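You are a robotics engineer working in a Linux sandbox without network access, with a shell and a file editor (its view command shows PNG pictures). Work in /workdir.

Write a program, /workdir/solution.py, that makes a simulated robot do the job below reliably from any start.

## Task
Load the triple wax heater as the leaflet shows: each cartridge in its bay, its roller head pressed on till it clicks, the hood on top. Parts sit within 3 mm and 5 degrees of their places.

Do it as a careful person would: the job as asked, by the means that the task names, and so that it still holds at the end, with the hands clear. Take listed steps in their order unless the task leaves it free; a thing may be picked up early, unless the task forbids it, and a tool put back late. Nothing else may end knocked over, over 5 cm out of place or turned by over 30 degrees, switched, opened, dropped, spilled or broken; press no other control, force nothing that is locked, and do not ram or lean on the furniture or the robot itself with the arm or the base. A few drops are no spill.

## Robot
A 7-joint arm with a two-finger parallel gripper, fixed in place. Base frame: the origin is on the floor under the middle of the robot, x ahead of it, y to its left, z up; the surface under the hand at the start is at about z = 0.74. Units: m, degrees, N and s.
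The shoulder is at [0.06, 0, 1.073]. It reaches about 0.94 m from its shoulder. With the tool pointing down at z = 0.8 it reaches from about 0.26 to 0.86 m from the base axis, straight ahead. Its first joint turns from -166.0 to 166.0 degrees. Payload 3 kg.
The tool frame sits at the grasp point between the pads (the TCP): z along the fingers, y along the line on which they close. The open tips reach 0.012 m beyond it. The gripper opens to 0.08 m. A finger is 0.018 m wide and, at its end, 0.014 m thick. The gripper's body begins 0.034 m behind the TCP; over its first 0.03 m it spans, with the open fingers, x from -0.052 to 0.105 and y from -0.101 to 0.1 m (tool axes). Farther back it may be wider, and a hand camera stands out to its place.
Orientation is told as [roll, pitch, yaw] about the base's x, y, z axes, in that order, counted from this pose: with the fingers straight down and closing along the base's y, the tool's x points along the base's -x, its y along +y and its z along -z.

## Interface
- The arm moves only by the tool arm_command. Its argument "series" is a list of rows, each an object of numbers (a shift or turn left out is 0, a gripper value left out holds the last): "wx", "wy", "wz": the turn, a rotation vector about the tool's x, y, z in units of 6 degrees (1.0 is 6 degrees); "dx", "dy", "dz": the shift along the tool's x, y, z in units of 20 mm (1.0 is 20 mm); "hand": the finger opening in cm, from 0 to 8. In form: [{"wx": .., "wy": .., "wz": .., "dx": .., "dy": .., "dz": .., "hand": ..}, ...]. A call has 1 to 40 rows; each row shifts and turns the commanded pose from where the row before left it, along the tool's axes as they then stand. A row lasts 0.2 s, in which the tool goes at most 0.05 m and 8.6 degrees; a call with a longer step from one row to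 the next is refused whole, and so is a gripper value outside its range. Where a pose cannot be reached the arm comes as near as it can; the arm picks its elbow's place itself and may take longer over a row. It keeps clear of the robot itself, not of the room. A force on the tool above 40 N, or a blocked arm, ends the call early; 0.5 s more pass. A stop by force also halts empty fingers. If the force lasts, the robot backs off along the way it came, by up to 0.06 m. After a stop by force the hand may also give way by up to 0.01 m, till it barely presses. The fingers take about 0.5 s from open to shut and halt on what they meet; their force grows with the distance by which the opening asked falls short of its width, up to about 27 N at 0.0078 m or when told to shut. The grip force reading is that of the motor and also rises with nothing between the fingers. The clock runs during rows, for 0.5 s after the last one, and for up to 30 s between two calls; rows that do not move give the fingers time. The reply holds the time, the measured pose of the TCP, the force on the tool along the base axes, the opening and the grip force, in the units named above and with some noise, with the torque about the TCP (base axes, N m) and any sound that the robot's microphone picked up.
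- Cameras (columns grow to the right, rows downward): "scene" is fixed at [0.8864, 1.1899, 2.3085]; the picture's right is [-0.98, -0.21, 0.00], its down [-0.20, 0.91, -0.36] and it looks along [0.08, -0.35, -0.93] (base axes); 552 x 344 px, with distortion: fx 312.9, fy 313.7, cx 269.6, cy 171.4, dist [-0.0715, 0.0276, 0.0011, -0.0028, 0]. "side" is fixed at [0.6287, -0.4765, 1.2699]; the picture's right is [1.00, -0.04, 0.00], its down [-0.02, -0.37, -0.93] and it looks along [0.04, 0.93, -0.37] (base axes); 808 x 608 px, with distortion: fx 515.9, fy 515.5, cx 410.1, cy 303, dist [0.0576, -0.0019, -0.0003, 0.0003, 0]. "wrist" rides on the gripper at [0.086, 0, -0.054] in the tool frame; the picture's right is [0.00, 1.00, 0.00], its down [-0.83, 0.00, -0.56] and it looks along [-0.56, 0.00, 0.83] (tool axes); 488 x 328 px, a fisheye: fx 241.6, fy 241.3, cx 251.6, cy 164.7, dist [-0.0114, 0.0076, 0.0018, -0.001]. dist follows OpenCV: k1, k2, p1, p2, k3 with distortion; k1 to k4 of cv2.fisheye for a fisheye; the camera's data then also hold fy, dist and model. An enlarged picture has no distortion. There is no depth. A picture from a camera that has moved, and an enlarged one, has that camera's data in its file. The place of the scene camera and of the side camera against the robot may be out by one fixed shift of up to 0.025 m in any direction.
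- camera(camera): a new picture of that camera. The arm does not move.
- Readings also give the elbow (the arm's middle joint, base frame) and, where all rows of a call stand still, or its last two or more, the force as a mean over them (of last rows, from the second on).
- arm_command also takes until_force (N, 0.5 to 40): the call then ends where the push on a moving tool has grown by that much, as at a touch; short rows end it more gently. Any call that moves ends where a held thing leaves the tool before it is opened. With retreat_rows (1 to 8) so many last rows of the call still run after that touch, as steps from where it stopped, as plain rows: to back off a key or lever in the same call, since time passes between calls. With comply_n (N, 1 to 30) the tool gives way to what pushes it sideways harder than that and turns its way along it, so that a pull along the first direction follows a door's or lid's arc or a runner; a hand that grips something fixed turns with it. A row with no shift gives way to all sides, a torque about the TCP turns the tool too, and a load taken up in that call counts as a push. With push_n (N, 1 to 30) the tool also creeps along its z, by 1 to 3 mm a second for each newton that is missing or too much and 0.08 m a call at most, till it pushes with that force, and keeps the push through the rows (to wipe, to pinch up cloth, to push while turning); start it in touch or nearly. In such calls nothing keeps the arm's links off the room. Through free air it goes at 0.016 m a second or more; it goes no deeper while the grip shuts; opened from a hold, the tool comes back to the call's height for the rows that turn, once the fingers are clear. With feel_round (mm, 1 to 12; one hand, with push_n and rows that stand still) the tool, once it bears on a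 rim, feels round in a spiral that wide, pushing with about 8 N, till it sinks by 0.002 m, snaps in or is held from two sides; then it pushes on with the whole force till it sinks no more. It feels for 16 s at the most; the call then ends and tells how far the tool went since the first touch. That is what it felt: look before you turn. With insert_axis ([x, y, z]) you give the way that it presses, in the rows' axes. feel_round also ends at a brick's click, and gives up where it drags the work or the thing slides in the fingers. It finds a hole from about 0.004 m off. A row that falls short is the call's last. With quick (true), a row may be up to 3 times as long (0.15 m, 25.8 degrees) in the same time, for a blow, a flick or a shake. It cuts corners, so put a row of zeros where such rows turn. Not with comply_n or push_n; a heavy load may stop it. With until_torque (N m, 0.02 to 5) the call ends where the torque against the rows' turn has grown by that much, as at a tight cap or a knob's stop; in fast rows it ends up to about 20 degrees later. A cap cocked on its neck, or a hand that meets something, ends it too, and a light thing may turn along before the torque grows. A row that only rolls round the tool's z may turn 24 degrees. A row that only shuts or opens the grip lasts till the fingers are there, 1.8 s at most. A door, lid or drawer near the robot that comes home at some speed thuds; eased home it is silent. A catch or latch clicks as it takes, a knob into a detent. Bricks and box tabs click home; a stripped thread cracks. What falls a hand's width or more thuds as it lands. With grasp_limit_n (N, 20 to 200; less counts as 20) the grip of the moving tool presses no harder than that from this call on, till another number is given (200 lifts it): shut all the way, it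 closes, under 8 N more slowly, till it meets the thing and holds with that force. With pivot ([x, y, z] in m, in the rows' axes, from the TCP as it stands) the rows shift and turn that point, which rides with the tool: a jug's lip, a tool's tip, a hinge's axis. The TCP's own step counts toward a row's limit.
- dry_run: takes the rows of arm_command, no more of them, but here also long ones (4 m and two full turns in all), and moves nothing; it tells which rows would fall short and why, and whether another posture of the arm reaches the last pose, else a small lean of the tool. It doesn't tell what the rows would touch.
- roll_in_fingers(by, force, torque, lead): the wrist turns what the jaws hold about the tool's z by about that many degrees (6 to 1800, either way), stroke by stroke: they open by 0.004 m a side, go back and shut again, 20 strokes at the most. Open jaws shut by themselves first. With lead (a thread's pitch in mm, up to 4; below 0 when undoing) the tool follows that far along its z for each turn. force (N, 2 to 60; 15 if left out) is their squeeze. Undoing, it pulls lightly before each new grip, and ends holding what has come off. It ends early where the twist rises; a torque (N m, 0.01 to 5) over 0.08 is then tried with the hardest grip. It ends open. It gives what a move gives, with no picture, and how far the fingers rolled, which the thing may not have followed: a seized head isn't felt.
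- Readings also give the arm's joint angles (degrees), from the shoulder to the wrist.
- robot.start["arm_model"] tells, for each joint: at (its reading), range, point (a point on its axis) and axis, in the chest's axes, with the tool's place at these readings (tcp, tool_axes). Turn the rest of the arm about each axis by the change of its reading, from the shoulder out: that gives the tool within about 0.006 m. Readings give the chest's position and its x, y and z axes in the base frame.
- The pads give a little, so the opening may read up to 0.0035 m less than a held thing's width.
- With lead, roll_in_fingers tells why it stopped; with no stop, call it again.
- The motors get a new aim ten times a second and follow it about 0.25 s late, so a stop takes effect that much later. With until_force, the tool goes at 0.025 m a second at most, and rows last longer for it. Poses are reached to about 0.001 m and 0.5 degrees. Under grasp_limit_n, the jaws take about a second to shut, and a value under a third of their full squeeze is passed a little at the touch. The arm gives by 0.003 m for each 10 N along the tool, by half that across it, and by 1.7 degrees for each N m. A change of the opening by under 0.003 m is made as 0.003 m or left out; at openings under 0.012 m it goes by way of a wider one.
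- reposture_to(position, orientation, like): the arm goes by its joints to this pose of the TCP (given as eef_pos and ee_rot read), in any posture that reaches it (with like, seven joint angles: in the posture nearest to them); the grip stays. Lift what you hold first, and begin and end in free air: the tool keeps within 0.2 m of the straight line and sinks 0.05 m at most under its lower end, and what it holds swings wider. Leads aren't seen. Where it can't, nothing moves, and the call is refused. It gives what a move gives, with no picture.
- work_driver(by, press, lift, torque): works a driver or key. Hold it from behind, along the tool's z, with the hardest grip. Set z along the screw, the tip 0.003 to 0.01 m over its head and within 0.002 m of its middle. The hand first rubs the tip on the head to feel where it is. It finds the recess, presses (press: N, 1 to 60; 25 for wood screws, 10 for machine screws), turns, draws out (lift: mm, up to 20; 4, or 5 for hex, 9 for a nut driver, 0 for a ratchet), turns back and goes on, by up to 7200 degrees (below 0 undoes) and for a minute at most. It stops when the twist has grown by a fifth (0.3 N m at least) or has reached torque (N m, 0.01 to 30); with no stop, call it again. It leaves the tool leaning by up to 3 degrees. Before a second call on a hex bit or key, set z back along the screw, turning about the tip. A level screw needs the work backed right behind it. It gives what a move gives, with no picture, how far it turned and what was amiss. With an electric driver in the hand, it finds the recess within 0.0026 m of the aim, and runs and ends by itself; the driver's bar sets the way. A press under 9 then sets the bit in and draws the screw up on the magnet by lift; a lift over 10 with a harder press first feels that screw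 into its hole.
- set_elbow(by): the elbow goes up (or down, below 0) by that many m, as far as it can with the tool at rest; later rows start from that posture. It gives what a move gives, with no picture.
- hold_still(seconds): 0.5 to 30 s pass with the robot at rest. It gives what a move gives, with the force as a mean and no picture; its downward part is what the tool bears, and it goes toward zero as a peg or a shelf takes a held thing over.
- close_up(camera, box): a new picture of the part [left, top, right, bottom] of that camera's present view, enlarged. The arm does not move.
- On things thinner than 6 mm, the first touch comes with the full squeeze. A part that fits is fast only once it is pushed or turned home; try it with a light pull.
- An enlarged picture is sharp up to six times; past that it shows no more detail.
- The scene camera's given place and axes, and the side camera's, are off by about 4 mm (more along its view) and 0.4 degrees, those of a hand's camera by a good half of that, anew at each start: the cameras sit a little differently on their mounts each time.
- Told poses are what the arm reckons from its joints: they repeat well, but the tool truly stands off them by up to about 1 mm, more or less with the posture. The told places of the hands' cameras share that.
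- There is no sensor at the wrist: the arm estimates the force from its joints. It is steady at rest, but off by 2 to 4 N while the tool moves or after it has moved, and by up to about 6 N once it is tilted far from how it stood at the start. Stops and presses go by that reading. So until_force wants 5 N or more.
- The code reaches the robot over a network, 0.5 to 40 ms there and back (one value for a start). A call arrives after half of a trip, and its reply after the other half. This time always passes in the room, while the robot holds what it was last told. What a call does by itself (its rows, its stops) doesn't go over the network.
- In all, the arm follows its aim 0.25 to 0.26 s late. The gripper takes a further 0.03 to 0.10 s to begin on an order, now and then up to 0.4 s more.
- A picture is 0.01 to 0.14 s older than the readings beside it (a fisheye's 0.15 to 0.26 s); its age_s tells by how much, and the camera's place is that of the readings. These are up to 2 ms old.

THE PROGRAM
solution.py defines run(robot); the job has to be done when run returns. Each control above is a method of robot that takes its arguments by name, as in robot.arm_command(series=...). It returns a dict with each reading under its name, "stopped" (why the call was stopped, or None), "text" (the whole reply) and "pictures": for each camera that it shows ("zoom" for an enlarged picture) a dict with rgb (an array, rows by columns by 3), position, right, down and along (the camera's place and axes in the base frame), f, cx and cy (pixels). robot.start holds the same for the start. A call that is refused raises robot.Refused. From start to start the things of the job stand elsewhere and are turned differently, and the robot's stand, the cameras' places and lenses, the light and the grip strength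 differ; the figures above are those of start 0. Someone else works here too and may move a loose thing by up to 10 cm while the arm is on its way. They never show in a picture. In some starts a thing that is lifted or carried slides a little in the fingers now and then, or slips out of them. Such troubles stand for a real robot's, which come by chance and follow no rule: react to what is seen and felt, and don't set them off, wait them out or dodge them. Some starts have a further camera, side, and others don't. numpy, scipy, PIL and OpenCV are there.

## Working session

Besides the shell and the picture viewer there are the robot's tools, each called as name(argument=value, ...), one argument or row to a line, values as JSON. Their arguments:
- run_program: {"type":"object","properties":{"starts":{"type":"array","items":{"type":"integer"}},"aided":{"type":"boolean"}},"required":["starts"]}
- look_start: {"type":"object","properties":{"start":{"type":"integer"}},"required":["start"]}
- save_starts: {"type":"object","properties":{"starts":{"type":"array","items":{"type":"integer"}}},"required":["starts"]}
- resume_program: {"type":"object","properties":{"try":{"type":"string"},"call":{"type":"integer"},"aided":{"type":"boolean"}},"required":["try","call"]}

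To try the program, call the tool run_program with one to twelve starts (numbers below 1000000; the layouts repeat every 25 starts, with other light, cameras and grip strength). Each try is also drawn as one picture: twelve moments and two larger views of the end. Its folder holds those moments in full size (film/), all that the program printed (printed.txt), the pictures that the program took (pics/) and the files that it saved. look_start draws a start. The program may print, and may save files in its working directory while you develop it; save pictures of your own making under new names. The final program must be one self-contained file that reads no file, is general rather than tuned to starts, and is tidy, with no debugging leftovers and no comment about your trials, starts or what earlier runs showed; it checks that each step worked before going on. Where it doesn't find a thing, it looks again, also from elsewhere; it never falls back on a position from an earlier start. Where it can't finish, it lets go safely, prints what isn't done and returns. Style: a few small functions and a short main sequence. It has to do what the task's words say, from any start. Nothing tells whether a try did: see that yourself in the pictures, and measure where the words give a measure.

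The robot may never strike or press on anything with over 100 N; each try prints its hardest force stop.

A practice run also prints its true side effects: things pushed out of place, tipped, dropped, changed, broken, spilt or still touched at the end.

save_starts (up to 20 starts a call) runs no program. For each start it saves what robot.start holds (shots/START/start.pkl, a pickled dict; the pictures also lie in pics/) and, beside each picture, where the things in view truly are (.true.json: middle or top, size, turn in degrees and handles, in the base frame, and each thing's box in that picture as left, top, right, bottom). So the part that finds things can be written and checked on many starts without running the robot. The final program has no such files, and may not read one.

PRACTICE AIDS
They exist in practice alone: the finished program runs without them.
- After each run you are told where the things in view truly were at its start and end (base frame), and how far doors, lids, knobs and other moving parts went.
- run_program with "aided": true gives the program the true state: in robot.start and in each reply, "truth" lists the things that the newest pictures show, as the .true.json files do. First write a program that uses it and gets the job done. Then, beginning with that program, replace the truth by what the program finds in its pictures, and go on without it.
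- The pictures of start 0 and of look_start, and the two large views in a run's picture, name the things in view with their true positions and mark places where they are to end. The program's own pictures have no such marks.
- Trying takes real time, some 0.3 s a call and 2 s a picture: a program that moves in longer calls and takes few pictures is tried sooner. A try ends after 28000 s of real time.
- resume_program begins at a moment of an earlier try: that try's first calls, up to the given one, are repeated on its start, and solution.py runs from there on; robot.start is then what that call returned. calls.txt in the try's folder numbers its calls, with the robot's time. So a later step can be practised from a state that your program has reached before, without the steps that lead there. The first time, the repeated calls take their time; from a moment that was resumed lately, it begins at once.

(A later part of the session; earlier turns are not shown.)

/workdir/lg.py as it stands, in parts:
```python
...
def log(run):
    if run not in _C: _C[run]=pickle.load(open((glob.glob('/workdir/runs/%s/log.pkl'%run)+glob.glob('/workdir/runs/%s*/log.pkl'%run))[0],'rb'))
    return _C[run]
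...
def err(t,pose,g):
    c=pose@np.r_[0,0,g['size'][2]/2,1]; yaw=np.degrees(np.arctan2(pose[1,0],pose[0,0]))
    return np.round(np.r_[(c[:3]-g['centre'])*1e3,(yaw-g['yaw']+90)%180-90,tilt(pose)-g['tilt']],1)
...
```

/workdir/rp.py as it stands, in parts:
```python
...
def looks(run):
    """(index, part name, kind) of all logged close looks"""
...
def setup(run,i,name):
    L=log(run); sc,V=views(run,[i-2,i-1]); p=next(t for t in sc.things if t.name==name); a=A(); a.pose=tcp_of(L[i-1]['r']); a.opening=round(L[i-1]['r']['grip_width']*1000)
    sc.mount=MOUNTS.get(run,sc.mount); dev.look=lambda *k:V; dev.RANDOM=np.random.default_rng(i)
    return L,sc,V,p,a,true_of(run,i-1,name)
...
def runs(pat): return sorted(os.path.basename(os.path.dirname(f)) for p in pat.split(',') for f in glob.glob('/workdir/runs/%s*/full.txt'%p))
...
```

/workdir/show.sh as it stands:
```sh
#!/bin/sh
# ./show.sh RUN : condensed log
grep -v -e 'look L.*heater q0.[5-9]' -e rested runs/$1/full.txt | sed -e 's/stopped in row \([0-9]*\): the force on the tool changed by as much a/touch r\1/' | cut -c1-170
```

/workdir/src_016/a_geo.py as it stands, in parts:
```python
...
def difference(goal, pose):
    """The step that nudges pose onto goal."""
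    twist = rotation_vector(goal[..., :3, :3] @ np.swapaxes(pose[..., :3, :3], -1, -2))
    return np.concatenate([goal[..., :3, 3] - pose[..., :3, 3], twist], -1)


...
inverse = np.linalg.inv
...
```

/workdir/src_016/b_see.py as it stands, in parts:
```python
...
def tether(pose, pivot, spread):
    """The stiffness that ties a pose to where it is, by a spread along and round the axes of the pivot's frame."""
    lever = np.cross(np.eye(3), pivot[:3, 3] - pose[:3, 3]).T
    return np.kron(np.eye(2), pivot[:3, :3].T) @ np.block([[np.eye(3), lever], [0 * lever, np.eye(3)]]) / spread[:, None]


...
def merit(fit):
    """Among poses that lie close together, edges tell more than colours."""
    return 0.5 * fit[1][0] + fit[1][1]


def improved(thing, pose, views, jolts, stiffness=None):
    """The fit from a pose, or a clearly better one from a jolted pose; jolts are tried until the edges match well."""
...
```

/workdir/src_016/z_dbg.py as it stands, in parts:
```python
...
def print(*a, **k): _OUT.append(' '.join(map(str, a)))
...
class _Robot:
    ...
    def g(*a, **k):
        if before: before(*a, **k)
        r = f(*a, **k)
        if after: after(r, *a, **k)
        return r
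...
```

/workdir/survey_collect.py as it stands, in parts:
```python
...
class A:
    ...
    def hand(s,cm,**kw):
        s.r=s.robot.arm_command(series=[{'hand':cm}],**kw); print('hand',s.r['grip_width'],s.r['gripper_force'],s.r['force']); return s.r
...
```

```bash
cd /workdir && for s in 14 21 13; do echo == $s; ./show.sh 017_start$s | grep -v '^         [a-z]' | cut -c1-30 >/dev/null; grep -v '^         [a-z]' runs/017_start$s/full.txt | grep -v "stopped in row" | cut -c1-420; done
```

```text
== 14
[  18] elbow [71.7, 26.2, 35.5, 80.2, -11.5, 77.7, 96.5] -> [90.8, 22.8, 10.5, 80.4, -0.3, 76.9, 90.3] None
[  56] survey #43 mount [-2.   0.3  1.6 -0.1  0.  -0.1]
DRAG aloe cartridge t90 c1.7 w0/0 l10>10 t90 [0.09 0.71] ([0.065, 0.796, 0.752], 66.0, 90)
  touch dz -5.405134853280202 [-0.6, -2.3, 3.5]
  press [-0.3, -0.6, 3.4]
  drawn 0.002543580576903083 [0.7, 0.7, 6.2]
  -> ([0.041, 0.731, 0.752], 66.0, 90)
DRAG wide head t120 c2.7 w0/0 l10>10 t120 [0.59 0.15] ([0.663, 0.153, 0.753], 2.0, 120)
  touch dz -5.3944020126277525 [0.1, -0.6, 1.5]
  press [-0.8, -1.1, 4.5]
  drawn 0.0020007080803543394 [-0.8, -0.8, -0.1]
  -> ([0.66, 0.146, 0.751], 1.0, 110)
[ 149] survey #83 mount [-2.   0.3  1.6 -0.1  0.  -0.1]
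[ 156]    look L37 #88 hood q0.81 0.82 d0.7mm 0.5deg err(-0.1 -0.4 -3.0 y0.1 t0.4)
[ 162] TAKE #89 hood t0 c1.1 w20/40 l0>0 SEAT q [ 43.  38. -16.  92.  13.  52. -83.]
[ 169]    holds 20 38.0
heater ([0.366, 0.441, 0.782], -42.0, 0)
TRY 0 0 0 4 7 proud 3.5 ([0.367, 0.441, 0.882], -42.0, 0)
    felt 6.7s [ 0.8  0.  -3.2] [ 0.  -0.2 -0.1] [-1.9, 0.6, 1.6] clock: 182.5 | eef_pos: [0.3674, 0.4398, 0.9101] | ee_rot: [-0.1, 0.2, 107.6] | force: [-1.9, 0.6, 1.6] | mean force: [-0.91, -1.8, 6.08] | torque: [0.09, 0.0, 0.17] | grip_width: 0.0195 | gripper_force: 37.7 | joint angles: [65.7, 11.9, -10.5, 129.7, 3.1, 38.6, -54.7] | elbow: [0.133, 0.125, 1.3661] | joints allow a turn about 
     ([0.367, 0.441, 0.866], -42.0, 0) ([0.366, 0.441, 0.782], -42.0, 0)
TRY 0 3 0 4 7 proud 3.4 ([0.369, 0.444, 0.883], -42.0, 0)
    felt 4.2s [ 0.   0.9 -3.2] [ 0.3  0.3 -0.1] [-0.4, -1.0, 1.1] clock: 190.8 | eef_pos: [0.3677, 0.44, 0.9101] | ee_rot: [-0.1, -0.4, 107.6] | force: [-0.4, -1.0, 1.1] | mean force: [-0.76, 0.16, 5.45] | torque: [0.13, -0.05, 0.13] | grip_width: 0.0195 | gripper_force: 37.7 | joint angles: [64.6, 11.7, -9.5, 130.0, 3.6, 38.1, -55.2] | elbow: [0.1341, 0.124, 1.3662] | joints allow a turn abou
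     ([0.367, 0.441, 0.866], -42.0, 0) ([0.366, 0.441, 0.782], -42.0, 0)
TRY 0 -3 0 4 7 proud 3.6 ([0.366, 0.439, 0.882], -42.0, 1)
    felt 3.3s [-0.1 -1.1 -3.5] [ 0.   0.  -0.1] [0.3, -0.8, 1.1] clock: 198.2 | eef_pos: [0.3662, 0.4393, 0.9098] | ee_rot: [0.0, 0.0, 107.6] | force: [0.3, -0.8, 1.1] | mean force: [-0.33, -1.37, 4.96] | torque: [-0.14, -0.12, 0.08] | grip_width: 0.0195 | gripper_force: 38.8 | joint angles: [64.0, 11.7, -8.9, 129.9, 2.9, 38.6, -54.6] | elbow: [0.1339, 0.1239, 1.3659] | joints allow a turn ab
     ([0.366, 0.44, 0.866], -42.0, 0) ([0.366, 0.441, 0.782], -42.0, 0)
TRY 4 0 0 4 7 proud 3.3 ([0.37, 0.438, 0.882], -42.0, 0)
    felt 4.9s [ 1.9 -0.7 -3.8] [-0.4 -0.9 -0.9] [0.4, 0.1, 1.1] clock: 207.1 | eef_pos: [0.3673, 0.4398, 0.9094] | ee_rot: [-0.1, 1.0, 106.8] | force: [0.4, 0.1, 1.1] | mean force: [-0.48, -0.93, 5.66] | torque: [0.11, -0.14, 0.08] | grip_width: 0.0195 | gripper_force: 38.1 | joint angles: [63.6, 12.0, -8.4, 129.4, 1.4, 39.3, -52.5] | elbow: [0.1349, 0.125, 1.3651] | joints allow a turn abou
     ([0.367, 0.441, 0.866], -42.0, 0) ([0.366, 0.441, 0.782], -42.0, 0)
TRY -4 2.5 0 5 7 proud 3.2 ([0.365, 0.446, 0.883], -41.0, 1)
    felt 7.5s [-0.4 -0.4 -4.1] [ 0.1 -0.6 -0.6] [-0.7, -0.8, 3.3] clock: 218.7 | eef_pos: [0.3658, 0.4407, 0.9092] | ee_rot: [-0.3, 0.5, 107.1] | force: [-0.7, -0.8, 3.3] | mean force: [-0.06, -1.51, 6.2] | torque: [0.06, 0.19, 0.22] | grip_width: 0.0195 | gripper_force: 37.7 | joint angles: [62.4, 11.9, -7.1, 129.7, 1.4, 38.6, -52.7] | elbow: [0.1361, 0.124, 1.3652] | joints allow a turn abou
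     ([0.366, 0.442, 0.866], -42.0, 0) ([0.366, 0.441, 0.782], -42.0, 0)
TRY 0 2 1.0 4 5 proud 2.5 ([0.368, 0.443, 0.883], -41.0, 1)
    felt 17.1s [-1.3  2.8  2.1] [-0.2  0.2  1.4] [0.0, -0.2, 4.8] clock: 239.9 | eef_pos: [0.3685, 0.4432, 0.9154] | ee_rot: [0.3, 0.0, 109.1] | force: [0.0, -0.2, 4.8] | mean force: [-0.48, -0.33, 4.53] | torque: [0.08, 0.23, -0.02] | grip_width: 0.0195 | gripper_force: 38.2 | joint angles: [59.9, 11.6, -4.8, 128.8, 1.7, 39.8, -55.2] | elbow: [0.138, 0.1211, 1.3661] | joints allow a turn abou
     ([0.368, 0.444, 0.873], -40.0, 1) ([0.366, 0.441, 0.782], -42.0, 0)
TRY 3 -4 0 6 5 proud 2.5 ([0.366, 0.436, 0.884], -42.0, 1)
    felt 5.4s [ 0.4 -1.1 -3.6] [-0.   0.5 -0.6] [-1.3, -0.4, 0.2] clock: 249.5 | eef_pos: [0.3673, 0.4385, 0.9097] | ee_rot: [0.3, -0.4, 107.1] | force: [-1.3, -0.4, 0.2] | mean force: [-1.25, -0.27, 4.33] | torque: [0.03, -0.09, -0.04] | grip_width: 0.0195 | gripper_force: 37.9 | joint angles: [58.9, 11.6, -4.0, 130.0, 2.1, 38.5, -53.7] | elbow: [0.1391, 0.12, 1.366] | joints allow a turn abo
     ([0.367, 0.44, 0.867], -42.0, 1) ([0.366, 0.441, 0.782], -42.0, 0)
TRY 0 -2.5 -0.7 5 3 proud 1.6 ([0.365, 0.439, 0.884], -42.0, 0)
    felt 18.2s [-0.   0.6 -3.9] [-0.3 -0.2 -0.1] [-0.4, -0.5, -0.2] clock: 271.8 | eef_pos: [0.3676, 0.4411, 0.9094] | ee_rot: [0.2, 0.3, 107.6] | force: [-0.4, -0.5, -0.2] | mean force: [-0.06, -0.7, 1.8] | torque: [-0.09, -0.09, 0.31] | grip_width: 0.0195 | gripper_force: 37.9 | joint angles: [57.2, 12.0, -2.1, 129.3, 0.5, 39.0, -52.8] | elbow: [0.142, 0.121, 1.365] | joints allow a turn about
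     ([0.367, 0.441, 0.867], -43.0, 1) ([0.366, 0.441, 0.782], -42.0, 0)
TRY 0 0 0 4 7 proud -4.7 ([0.366, 0.441, 0.884], -42.0, 1)
    felt 16.9s [-0.3 -2.8 -4.4] [1.2 0.5 0.5] [4.5, 6.3, 5.8] clock: 292.8 | eef_pos: [0.3642, 0.4362, 0.9088] | ee_rot: [-0.8, -1.0, 108.2] | force: [4.5, 6.3, 5.8] | mean force: [-0.69, -0.61, 6.35] | torque: [0.41, -0.25, -0.13] | grip_width: 0.0195 | gripper_force: 37.7 | joint angles: [54.8, 10.7, 0.2, 131.8, 0.4, 36.3, -53.5] | elbow: [0.1399, 0.1138, 1.3681] | joints allow a turn ab
     ([0.365, 0.438, 0.867], -42.0, 2) ([0.366, 0.441, 0.783], -42.0, 1)
[ 297]    let go #161 off [-0.4 -0.3  2.1] [-0.4 -0.1  0. ] [-0.1, -0.9, -0.2]
Not installed: honey cartridge, rose cartridge, aloe cartridge, hood, medium head, narrow head, wide head.
== 21
[  52] survey #42 mount [-1.9 -0.6 -2.8 -0.2  0.2  0.1]
DRAG aloe cartridge t90 c2.0 w0/0 l10>10 t90 [0.05 0.69] ([0.097, 0.709, 0.752], -156.0, 90)
  touch dz -4.346798339967539 [0.2, 0.2, 2.2]
  press [0.2, -1.2, 5.3]
  drawn 0.0024381064578956313 [1.1, 1.0, 8.1]
  -> ([0.07, 0.645, 0.752], -156.0, 90)
DRAG wide head t107 c3.1 w0/0 l45>45 t107 [0.53 0.2 ] ([0.61, 0.213, 0.757], 55.0, 107)
  touch dz -3.094390657838675 [0.5, -2.3, 0.5]
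  press [0.0, -1.2, 3.5]
  drawn 0.0008395312797466855 [3.0, -1.4, 0.7]
  -> ([0.603, 0.208, 0.756], 59.0, 107)
[ 141] survey #81 mount [-1.9 -0.6 -2.8 -0.2  0.2  0.1]
[ 150]    look L37 #86 hood q0.79 0.80 d1.3mm 0.2deg err(0.4 1.0 -1.0 y0.6 t0.0)
[ 157] TAKE #87 hood t0 c1.1 w20/40 l0>0 SEAT q [ 36.  36.  -3.  94.   2.  51. -72.]
[ 164]    holds 19 44.9
heater ([0.385, 0.498, 0.782], 9.0, 0)
TRY 0 0 0 4 7 proud 5.7 ([0.386, 0.497, 0.88], 9.0, 0)
    felt 3.2s [-0.1 -0.9 -1.3] [-0.2 -0.  -0.1] [-0.6, -0.1, 0.4] clock: 174.0 | eef_pos: [0.3852, 0.4993, 0.9119] | ee_rot: [-0.1, -0.1, 159.1] | force: [-0.6, -0.1, 0.4] | mean force: [-0.46, -1.2, 5.18] | torque: [-0.05, 0.1, 0.25] | grip_width: 0.0194 | gripper_force: 44.8 | joint angles: [44.6, 20.3, 12.8, 117.0, -6.2, 43.3, -98.0] | elbow: [0.1789, 0.1431, 1.342] | joints allow a turn ab
     ([0.386, 0.498, 0.866], 9.0, 0) ([0.385, 0.498, 0.782], 9.0, 0)
TRY 0 3 0 4 7 proud 5.7 ([0.387, 0.495, 0.88], 9.0, 0)
    felt 6.6s [ 2.3 -1.4 -1.4] [-0.2 -0.8  0.5] [-1.0, -1.0, 2.3] clock: 184.4 | eef_pos: [0.3841, 0.4996, 0.9118] | ee_rot: [0.3, -0.8, 159.7] | force: [-1.0, -1.0, 2.3] | mean force: [-1.35, 0.04, 5.31] | torque: [0.04, 0.02, 0.21] | grip_width: 0.0194 | gripper_force: 44.9 | joint angles: [43.6, 20.5, 13.8, 116.6, -5.9, 44.0, -98.9] | elbow: [0.1813, 0.142, 1.341] | joints allow a turn abou
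     ([0.385, 0.499, 0.866], 10.0, 0) ([0.385, 0.498, 0.782], 9.0, 0)
TRY 0 -3 0 4 7 proud 5.4 ([0.386, 0.501, 0.88], 9.0, 1)
    felt 3.9s [ 0.2 -1.2 -1.5] [-0.3 -0.2 -0. ] [-0.5, -0.8, 1.2] clock: 192.1 | eef_pos: [0.3851, 0.4994, 0.9117] | ee_rot: [-0.1, -0.3, 159.2] | force: [-0.5, -0.8, 1.2] | mean force: [-1.42, -0.76, 4.96] | torque: [0.0, 0.1, 0.21] | grip_width: 0.0194 | gripper_force: 45.2 | joint angles: [43.2, 20.4, 14.1, 116.9, -6.7, 43.3, -97.9] | elbow: [0.181, 0.142, 1.3408] | joints allow a turn abou
     ([0.386, 0.498, 0.866], 9.0, 0) ([0.385, 0.498, 0.782], 9.0, 0)
TRY 4 0 0 4 7 proud 5.1 ([0.382, 0.498, 0.88], 9.0, 0)
    felt 6.5s [ 0.5 -1.2 -1.6] [ 0.6 -0.3  0.5] [0.7, -0.7, 2.7] clock: 202.5 | eef_pos: [0.3847, 0.5008, 0.9116] | ee_rot: [0.7, 0.1, 159.7] | force: [0.7, -0.7, 2.7] | mean force: [0.88, 0.33, 6.01] | torque: [-0.11, 0.35, 0.23] | grip_width: 0.0194 | gripper_force: 45.0 | joint angles: [43.0, 20.9, 14.6, 116.0, -7.8, 44.6, -97.3] | elbow: [0.183, 0.1432, 1.3399] | joints allow a turn about
     ([0.386, 0.499, 0.866], 9.0, 1) ([0.385, 0.498, 0.782], 9.0, 0)
TRY -4 2.5 0 5 7 proud 5.2 ([0.391, 0.495, 0.881], 8.0, 0)
    felt 15.1s [ 0.2  2.3 -0.8] [ 0.3 -0.6  0.3] [-0.1, 1.0, -1.3] clock: 221.4 | eef_pos: [0.3863, 0.497, 0.9124] | ee_rot: [0.6, -0.4, 159.5] | force: [-0.1, 1.0, -1.3] | mean force: [0.16, 0.94, 6.62] | torque: [0.13, 0.03, 0.0] | grip_width: 0.0194 | gripper_force: 45.3 | joint angles: [41.3, 20.6, 15.9, 116.6, -7.6, 44.4, -97.8] | elbow: [0.1839, 0.1387, 1.341] | joints allow a turn about 
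     ([0.387, 0.497, 0.867], 9.0, 1) ([0.385, 0.498, 0.782], 9.0, 0)
TRY 0 2 1.0 4 5 proud -1.6 ([0.386, 0.497, 0.881], 10.0, 1)
    felt 17.1s [-0.2  1.9 -1.8] [-0.9  1.3  0.8] [-0.4, 5.6, 4.5] clock: 242.7 | eef_pos: [0.3837, 0.495, 0.9114] | ee_rot: [-1.4, 0.7, 160.0] | force: [-0.4, 5.6, 4.5] | mean force: [-0.87, 0.44, 3.32] | torque: [0.12, 0.02, 0.09] | grip_width: 0.0194 | gripper_force: 44.4 | joint angles: [40.0, 19.5, 17.2, 119.1, -9.2, 40.9, -96.9] | elbow: [0.182, 0.1341, 1.3441] | joints allow a turn about
     ([0.384, 0.496, 0.867], 9.0, 2) ([0.385, 0.498, 0.783], 9.0, 0)
TRY 3 -4 0 6 5 proud 5.1 ([0.381, 0.503, 0.882], 8.0, 2)
    felt 6.5s [ 2.8 -1.3 -2.4] [-0.5 -0.6  0.6] [0.2, 0.1, 3.9] clock: 252.9 | eef_pos: [0.3833, 0.4988, 0.9108] | ee_rot: [-0.1, -0.8, 159.8] | force: [0.2, 0.1, 3.9] | mean force: [-0.05, -0.16, 4.13] | torque: [-0.22, 0.32, 0.15] | grip_width: 0.0194 | gripper_force: 44.8 | joint angles: [39.2, 20.8, 18.3, 117.1, -8.2, 43.5, -97.4] | elbow: [0.1869, 0.1371, 1.3411] | joints allow a turn a
     ([0.384, 0.498, 0.866], 9.0, 0) ([0.385, 0.498, 0.782], 9.0, 0)
TRY 0 -2.5 -0.7 5 3 proud 4.5 ([0.386, 0.501, 0.881], 8.0, 1)
    felt 8.8s [ 3.6 -2.3 -2.1] [-1.1 -2.4  1.6] [-1.1, 0.4, 0.4] clock: 265.7 | eef_pos: [0.3854, 0.4992, 0.911] | ee_rot: [0.2, -2.6, 160.8] | force: [-1.1, 0.4, 0.4] | mean force: [-1.46, 0.12, 2.08] | torque: [-0.19, 0.02, 0.24] | grip_width: 0.0194 | gripper_force: 44.5 | joint angles: [37.4, 21.5, 19.8, 116.2, -6.7, 44.6, -100.1] | elbow: [0.192, 0.1361, 1.339] | joints allow a turn abou
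     ([0.386, 0.498, 0.866], 10.0, 0) ([0.385, 0.498, 0.782], 9.0, 0)
TRY 0 0 0 4 7 proud 4.4 ([0.388, 0.498, 0.882], 8.0, 3)
    felt 9.2s [ 2.6  0.1 -2.7] [-0.3 -1.7  1. ] [-1.6, 2.4, -0.2] clock: 278.6 | eef_pos: [0.3854, 0.4981, 0.9105] | ee_rot: [0.6, -1.6, 160.2] | force: [-1.6, 2.4, -0.2] | mean force: [-1.94, 0.87, 5.02] | torque: [0.2, -0.37, -0.06] | grip_width: 0.0194 | gripper_force: 44.9 | joint angles: [37.2, 21.5, 20.1, 116.3, -8.2, 44.7, -98.2] | elbow: [0.192, 0.1358, 1.3389] | joints allow a turn ab
     ([0.386, 0.497, 0.866], 9.0, 0) ([0.385, 0.498, 0.782], 9.0, 0)
[ 282]    let go #159 off [-0.1  0.1  4.1] [ 0.2 -0.2 -0. ] [-2.3, -1.0, 1.1]
Not installed: honey cartridge, rose cartridge, aloe cartridge, hood, medium head, narrow head, wide head.
== 13
[  52] survey #41 mount [-0.9  1.   3.7 -0.4  0.   0.1]
DRAG wide head t111 c2.6 w0/0 l10>10 t111 [0.61 0.15] ([0.661, 0.187, 0.751], 43.0, 110)
  touch dz -6.7531841460222175 [-1.1, 0.8, 1.2]
  press [-0.3, -0.3, 2.8]
  drawn 0.0027938933305741522 [-0.6, 1.5, -1.4]
  -> ([0.658, 0.185, 0.751], 43.0, 110)
[ 110] survey #70 mount [-0.9  1.   3.7 -0.4  0.   0.1]
[ 116]    look L34 #75 hood q0.66 0.85 d1.4mm 0.3deg err(-0.2 -0.4 -1.0 y0.3 t0.5)
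[ 121] TAKE #76 hood t9 c1.4 w20/40 l9>0 SEAT q [ 30.  56.  -4.  56.   3.  76. -80.]
[ 128]    holds 20 25.3
heater ([0.359, 0.504, 0.782], 133.0, 0)
TRY 0 0 0 4 7 proud 5.7 ([0.361, 0.503, 0.88], -47.0, 0)
    felt 8.6s [ 2.4  1.4 -1.4] [-0.5 -0.1  1.1] [-1.0, 0.3, -2.6] clock: 144.0 | eef_pos: [0.3578, 0.5025, 0.9113] | ee_rot: [-0.4, -0.4, 104.4] | force: [-1.0, 0.3, -2.6] | mean force: [-2.31, 0.95, 2.97] | torque: [-0.01, 0.03, -0.12] | grip_width: 0.0195 | gripper_force: 25.1 | joint angles: [56.9, 18.0, 2.4, 120.1, -1.2, 41.3, -44.2] | elbow: [0.1528, 0.1489, 1.348] | joints allow a turn a
     ([0.358, 0.503, 0.866], -47.0, 1) ([0.359, 0.504, 0.782], 133.0, 0)
TRY 0 3 0 4 7 proud 5.3 ([0.358, 0.501, 0.88], -48.0, 0)
    felt 5.8s [ 3.3 -0.4 -2. ] [-0.6 -1.1  0.8] [-1.3, -0.2, -0.8] clock: 153.7 | eef_pos: [0.3596, 0.5032, 0.9107] | ee_rot: [0.1, -1.3, 104.1] | force: [-1.3, -0.2, -0.8] | mean force: [-1.36, -0.27, 3.59] | torque: [-0.13, -0.11, -0.04] | grip_width: 0.0195 | gripper_force: 24.7 | joint angles: [55.6, 18.2, 3.5, 119.9, -0.2, 41.1, -45.0] | elbow: [0.1558, 0.149, 1.3471] | joints allow a turn
     ([0.359, 0.504, 0.866], -47.0, 0) ([0.359, 0.504, 0.782], 133.0, 0)
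TRY 0 -3 0 4 7 proud 5.0 ([0.363, 0.504, 0.881], -48.0, 1)
    felt 6.2s [ 1.1  0.8 -2.4] [-0.4 -0.4  0.5] [-2.3, 0.9, -1.3] clock: 163.8 | eef_pos: [0.3597, 0.5018, 0.9103] | ee_rot: [-0.1, -0.6, 103.8] | force: [-2.3, 0.9, -1.3] | mean force: [-2.12, 1.47, 2.43] | torque: [-0.07, 0.01, 0.18] | grip_width: 0.0195 | gripper_force: 24.6 | joint angles: [55.2, 18.2, 3.9, 119.9, -1.3, 41.5, -43.9] | elbow: [0.1559, 0.149, 1.3471] | joints allow a turn ab
     ([0.36, 0.502, 0.866], -47.0, 0) ([0.359, 0.504, 0.782], 133.0, 0)
TRY 4 0 0 4 7 proud -0.1 ([0.358, 0.506, 0.881], -47.0, 1)
    felt 17.1s [ 0.6  2.5 -2.8] [-0.9 -0.3 -1.7] [4.2, 1.1, 2.5] clock: 184.9 | eef_pos: [0.358, 0.4998, 0.9099] | ee_rot: [-0.6, -0.8, 101.6] | force: [4.2, 1.1, 2.5] | mean force: [-1.09, 1.41, 3.26] | torque: [0.21, -0.15, -0.14] | grip_width: 0.0195 | gripper_force: 24.8 | joint angles: [53.9, 17.8, 5.4, 120.9, -2.3, 40.4, -40.9] | elbow: [0.1571, 0.146, 1.349] | joints allow a turn about
     ([0.358, 0.501, 0.866], -46.0, 1) ([0.359, 0.503, 0.783], 134.0, 0)
TRY -4 2.5 0 5 7 proud 4.2 ([0.362, 0.499, 0.882], -45.0, 1)
    felt 17.1s [-1.3  5.5  3.1] [-0.2 -0.2  0.1] [-0.5, -1.7, 4.4] clock: 205.8 | eef_pos: [0.3578, 0.4973, 0.9158] | ee_rot: [-0.1, -0.3, 103.4] | force: [-0.5, -1.7, 4.4] | mean force: [-1.25, 0.51, 3.9] | torque: [0.12, 0.19, -0.05] | grip_width: 0.0195 | gripper_force: 24.5 | joint angles: [52.3, 17.2, 6.9, 120.7, -2.9, 42.0, -42.4] | elbow: [0.157, 0.142, 1.3508] | joints allow a turn abou
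     ([0.357, 0.498, 0.873], -42.0, 0) ([0.359, 0.503, 0.782], 134.0, 0)
TRY 0 2 1.0 4 5 proud 2.9 ([0.359, 0.502, 0.884], -41.0, 1)
    felt 17.1s [0.8 1.5 2.8] [0.  0.  1.5] [-1.5, -0.2, 1.8] clock: 226.8 | eef_pos: [0.3593, 0.5021, 0.9155] | ee_rot: [0.0, 0.0, 104.8] | force: [-1.5, -0.2, 1.8] | mean force: [-1.23, 0.23, 2.02] | torque: [0.09, -0.11, -0.32] | grip_width: 0.0195 | gripper_force: 24.9 | joint angles: [51.0, 18.0, 8.4, 119.4, -3.8, 42.7, -43.0] | elbow: [0.161, 0.1439, 1.348] | joints allow a turn abou
     ([0.359, 0.503, 0.873], -39.0, 0) ([0.359, 0.503, 0.782], 134.0, 0)
TRY 3 -4 0 6 5 proud 2.7 ([0.361, 0.508, 0.883], -40.0, 0)
    felt 17.1s [ 9.3 -5.4  2.6] [ 0.  0. -0.] [-2.1, 0.4, 2.4] clock: 247.6 | eef_pos: [0.3585, 0.513, 0.9154] | ee_rot: [0.0, 0.0, 103.3] | force: [-2.1, 0.4, 2.4] | mean force: [-1.04, 0.29, 1.61] | torque: [-0.07, -0.27, -0.14] | grip_width: 0.0195 | gripper_force: 24.6 | joint angles: [50.7, 19.4, 9.4, 117.3, -4.5, 43.6, -40.5] | elbow: [0.165, 0.1491, 1.344] | joints allow a turn about
     ([0.358, 0.514, 0.873], -38.0, 0) ([0.359, 0.503, 0.782], 134.0, 0)
TRY 0 -2.5 -0.7 5 3 proud 2.7 ([0.362, 0.505, 0.884], -39.0, 0)
    felt 17.1s [1.9 1.6 2.8] [-0.  -0.1 -0.8] [-1.7, -0.9, -0.5] clock: 268.8 | eef_pos: [0.3585, 0.5027, 0.9155] | ee_rot: [0.0, -0.1, 102.5] | force: [-1.7, -0.9, -0.5] | mean force: [-1.33, 0.5, -0.23] | torque: [0.08, -0.11, 0.06] | grip_width: 0.0192 | gripper_force: 24.8 | joint angles: [49.2, 18.2, 10.3, 119.4, -4.6, 42.8, -40.1] | elbow: [0.164, 0.1429, 1.3481] | joints allow a turn a
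     ([0.358, 0.504, 0.873], -37.0, 0) ([0.359, 0.503, 0.782], 134.0, 0)
TRY 0 0 0 4 7 proud 3.0 ([0.36, 0.503, 0.883], -36.0, 0)
    felt 17.2s [ 0.6 -1.7  2.8] [-0.2 -0.1  0.6] [-1.8, 1.3, 1.8] clock: 289.9 | eef_pos: [0.3616, 0.5038, 0.9155] | ee_rot: [-0.1, -0.2, 103.9] | force: [-1.8, 1.3, 1.8] | mean force: [-1.48, 0.36, 3.9] | torque: [-0.03, 0.18, -0.14] | grip_width: 0.019 | gripper_force: 25.3 | joint angles: [47.7, 18.6, 11.6, 118.9, -5.3, 42.9, -41.2] | elbow: [0.1669, 0.142, 1.347] | joints allow a turn abou
     ([0.361, 0.505, 0.873], -32.0, 0) ([0.359, 0.503, 0.782], 134.0, 0)
[ 294]    let go #148 off [-0.  -0.5  2.8] [-0.  -0.1  0.1] [-1.1, 0.8, -0.6]
Not installed: honey cartridge, rose cartridge, aloe cartridge, hood, medium head, narrow head, wide head.
```

```bash
cd /workdir
cat > t18.py <<'E'
from rp import *
def job(a):
    run,i,grasp=a; L,sc,V,p,arm,g=setup(run,i,'hood'); hand=arm.pose; pose=hand@inverse(grasp); p.pose=pose; out='%s %d tt%.0f prior %s'%(run,i,g['tilt'],err(p,pose,g))
    for nm,sp,j in (('kept',[.003,.001,.003,.002,.002,.005],0),('slid',[.005,.001,.005,.02,.1,.05],12)):
        f=improved(p,pose,V,j,tether(pose,hand,np.array(sp))); d=difference(f[0],pose)[3:]@hand[:3,:3]*57.3
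        out+=' | %s %s m%.2f r%s'%(nm,err(p,f[0],g),merit(f),d.round(1))
    return out
J=[]
for r in runs(sys.argv[1]):
    L=log(r); grasp=None
    for run,i,name,kind in looks(r):
        if name!='hood': continue
        if kind!='held': grasp=None; continue
        if grasp is None: grasp=L[i-1]['held'][1]; n=0
        n+=1
        if n<=3: J.append((run,i,grasp))
np.set_printoptions(suppress=True)
with Pool(2) as P:
    for o in P.imap(job,J): print(o)
E
python3 t18.py 015,016
```

```text
015_start2 130 tt1 prior [-1.   2.2  0.5 -0.5 -0.8] | kept [-2.   0.5 -0.3 -0.4 -0.8] m1.13 r[ 0.   0.  -0.1] | slid [-1.7  0.2 -0.2 -0.3 -0.2] m1.13 r[ 0.7 -0.4 -0.2]
015_start2 132 tt1 prior [-1.   2.1  0.1 -0.5 -0.7] | kept [-1.5  0.7 -0.7 -0.5 -0.7] m1.11 r[ 0. -0. -0.] | slid [-1.1  0.7 -0.9 -0.5 -0.2] m1.11 r[ 0.8 -0.2 -0. ]
015_start2 134 tt0 prior [ 0.4  1.6  0.1 -0.5  0.4] | kept [-0.5  0.4 -0.8 -0.4  0.4] m1.11 r[ 0.   0.  -0.1] | slid [-0.4  0.2 -0.9 -0.4  0.5] m1.12 r[ 0.5  0.4 -0.1]
015_start3 109 tt0 prior [-0.3 -0.4 -0.6  0.6  0.3] | kept [ 0.1  1.1 -1.3  0.6  0.3] m1.19 r[-0.  0.  0.] | slid [-0.1  1.2 -1.6  0.5  0.4] m1.20 r[-0.3  0.5  0. ]
015_start3 111 tt0 prior [-0.   0.  -1.   0.6  0.3] | kept [ 0.1  1.1 -1.5  0.6  0.2] m1.21 r[-0.1  0.   0.1] | slid [-0.   1.2 -1.6  0.5  0.4] m1.20 r[-0.4  0.1  0. ]
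015_start4 111 tt0 prior [ 0.5 -0.4 -1.1 -0.2  0.1] | kept [-0.2 -0.8 -1.2 -0.3  0.1] m1.25 r[0.  0.  0.1] | slid [-0.2 -0.8 -1.3 -0.4  0.2] m1.25 r[0.2 0.3 0.2]
015_start4 113 tt0 prior [-0.3 -0.5 -0.9  0.3  0.2] | kept [-1.4 -0.6 -1.1  0.1  0.2] m1.18 r[ 0.  -0.   0.2] | slid [-1.2 -1.  -0.7 -0.1  1.1] m1.16 r[-0.5 -0.7  0.5]
016_start10 119 tt0 prior [-0.2  0.1 -0.4 -0.2  0.3] | kept [-0.3 -0.2 -0.8 -0.2  0.3] m1.26 r[0.1 0.  0. ] | slid [-0.2 -0.1 -1.1 -0.2  0.6] m1.25 r[0.3 0.3 0.1]
016_start10 121 tt0 prior [-0.6  0.2 -1.1 -0.1  0.4] | kept [-0.6 -0.3 -1.7 -0.2  0.4] m1.17 r[0.  0.  0.1] | slid [-1.1 -0.1 -1.4 -0.2  2.1] m1.13 r[-0.5 -1.8  0. ]
016_start13 94 tt1 prior [ 0.4 -0.1 -2.2  0.2 -0.6] | kept [ 0.1  0.  -1.6  0.2 -0.6] m1.14 r[-0.  0.  0.] | slid [ 0.  -0.1 -1.6  0.2 -0.7] m1.14 r[-0.2  0.1  0. ]
016_start13 109 tt1 prior [-0.4 -0.7 -1.  -0.1 -0.6] | kept [ 0.8 -0.9 -1.3 -0.1 -0.6] m1.24 r[-0.  0.  0.] | slid [ 0.8 -0.9 -1.3 -0.2 -0.5] m1.25 r[-0.   0.1  0.1]
016_start13 111 tt0 prior [-0.7 -0.6 -0.6 -0.1  0.1] | kept [ 0.5 -0.9 -0.9 -0.1  0.1] m1.18 r[-0.   0.1  0. ] | slid [ 0.6 -1.1 -0.8 -0.2  0.2] m1.17 r[-0.2 -0.1  0.1]
016_start13 113 tt1 prior [-1.3 -0.9 -0.6 -0.1 -0.4] | kept [-0.3 -0.9 -0.9 -0.2 -0.4] m1.19 r[-0.1  0.   0.1] | slid [-1.4 -1.9 -2.5  0.9  0.9] m1.22 r[-1.3  0.7 -1. ]
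016_start16 79 tt0 prior [-0.7 -0.3 -1.   0.2  0.3] | kept [ 0.1 -0.4 -0.5  0.1  0.4] m1.22 r[0.1 0.  0.1] | slid [ 0.5 -0.4 -0.9  0.1  1. ] m1.23 r[0.6 0.4 0.1]
016_start21 95 tt0 prior [-0.3  0.5 -1.  -0.8  0.4] | kept [ 0.1  0.8 -0.3 -0.5  0.4] m1.28 r[ 0.1  0.1 -0.3] | slid [-0.3  1.1 -0.7 -0.4  0.6] m1.31 r[ 0.8  0.7 -0.5]
016_start21 119 tt0 prior [-0.2  0.6 -0.6  0.1  0.2] | kept [-0.5  1.1 -0.  -0.1  0.2] m1.22 r[ 0.  -0.   0.2] | slid [-0.6  1.1  0.1 -0.1  0.3] m1.22 r[-0.  -0.1  0.2]
016_start21 121 tt0 prior [ 0.2  1.2 -1.3  0.1  0.4] | kept [ 0.   1.8 -0.8  0.   0.4] m1.20 r[0.  0.  0.1] | slid [ 0.2  1.5 -0.8  0.2  0.9] m1.21 r[ 0.2  0.5 -0.1]
016_start21 123 tt3 prior [-0.1  0.7 -1.6 -0.4 -0.4] | kept [-0.6  1.3 -1.  -0.6 -0.4] m1.17 r[-0.  -0.   0.3] | slid [-0.5  1.2 -0.8 -0.5 -1.7] m1.22 r[-0.8 -1.   0.1]
016_start21 141 tt1 prior [-0.6  1.3 -1.3  0.1 -0.9] | kept [ 0.5  1.2 -0.1  0.  -0.9] m1.14 r[-0.  -0.   0.1] | slid [-0.3  0.5 -0.7 -0.3 -0. ] m1.16 r[-0.8 -0.5  0.4]
016_start21 143 tt0 prior [-0.2  1.7 -0.4  0.6  1. ] | kept [0.1 1.6 0.4 0.5 1. ] m1.13 r[-0.   0.   0.1] | slid [-0.2  1.2 -0.3  1.   1.7] m1.12 r[ 0.1  1.  -0.4]
016_start21 145 tt1 prior [ 0.1  1.4 -0.3  0.1  0.9] | kept [ 1.2  1.6  0.7 -0.   0.9] m1.11 r[-0.  -0.   0.1] | slid [-0.3  1.5  0.1 -0.4  1.7] m1.13 r[0.8 0.  0.5]
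016_start21 161 tt0 prior [ 0.6  0.6 -0.7 -0.   0.2] | kept [ 0.3  0.2 -0.   0.   0.2] m1.15 r[ 0. -0. -0.] | slid [-0.8 -0.5 -0.7 -0.3  0.6] m1.12 r[-0.3 -0.7  0.3]
016_start21 163 tt1 prior [ 0.2  0.4 -1.3  0.   0.1] | kept [-0.3  0.4 -0.2  0.   0.1] m1.12 r[ 0. -0. -0.] | slid [-0.5  0.9 -0.2 -0.2  0.8] m1.14 r[0.8 0.  0.2]
016_start21 165 tt1 prior [ 0.2  1.8 -0.9  0.   0.1] | kept [-0.3  1.6 -0.1  0.1  0.1] m1.12 r[-0.   0.  -0.1] | slid [-0.3  2.   0.3 -0.2  0.7] m1.15 r[ 0.9 -0.4  0.2]
016_start6 65 tt0 prior [ 0.9  0.2 -0.2  0.   0.4] | kept [ 1.1  0.  -1.4 -0.2  0.4] m1.19 r[0.  0.  0.2] | slid [ 1.2  0.  -1.4 -0.1  1. ] m1.19 r[0.7 0.2 0.2]
016_start6 101 tt1 prior [ 0.5  0.4 -1.4 -0.6 -0.5] | kept [ 0.2  0.3 -1.2 -0.6 -0.4] m1.27 r[ 0.1 -0.  -0. ] | slid [ 0.3  0.2 -1.3 -0.5 -0.1] m1.28 r[ 0.4 -0.2 -0. ]
016_start6 103 tt0 prior [ 1.   1.  -1.1  0.4  0.3] | kept [ 0.3  0.7 -0.9  0.4  0.2] m1.18 r[ 0.1  0.  -0. ] | slid [ 0.5  0.5 -1.   0.5  0.4] m1.21 r[ 0.5  0.1 -0.1]
016_start7 91 tt1 prior [ 0.1 -0.3 -1.  -0.9 -0.5] | kept [ 1.1 -0.2 -0.4 -0.7 -0.5] m1.13 r[ 0.  -0.  -0.2] | slid [ 0.9  0.1 -0.5 -0.6 -0.9] m1.14 r[ 0.5 -0.2 -0.3]
016_start7 107 tt1 prior [-0.6  1.  -1.3 -0.1 -0.9] | kept [ 0.3  0.  -0.9 -0.2 -0.9] m1.09 r[ 0.  -0.   0.1] | slid [ 1.  -1.  -0.2 -1.  -0.8] m1.02 r[0.2 0.  0.9]
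016_start7 109 tt2 prior [ 0.1  0.7 -0.5 -0.5  0.7] | kept [ 0.   1.  -0.8 -0.4  0.7] m1.13 r[ 0.  -0.  -0.1] | slid [-0.   1.9 -1.2 -0.   1.3] m1.14 r[ 0.5 -0.3 -0.5]
016_start7 111 tt0 prior [ 0.2  1.2 -1.2 -0.   0.6] | kept [ 0.6  0.6 -1.   0.1  0.6] m1.11 r[ 0.  -0.  -0.1] | slid [-0.1 -0.6 -1.7  0.5  2.6] m1.13 r[-1.8  2.2 -0.5]
```

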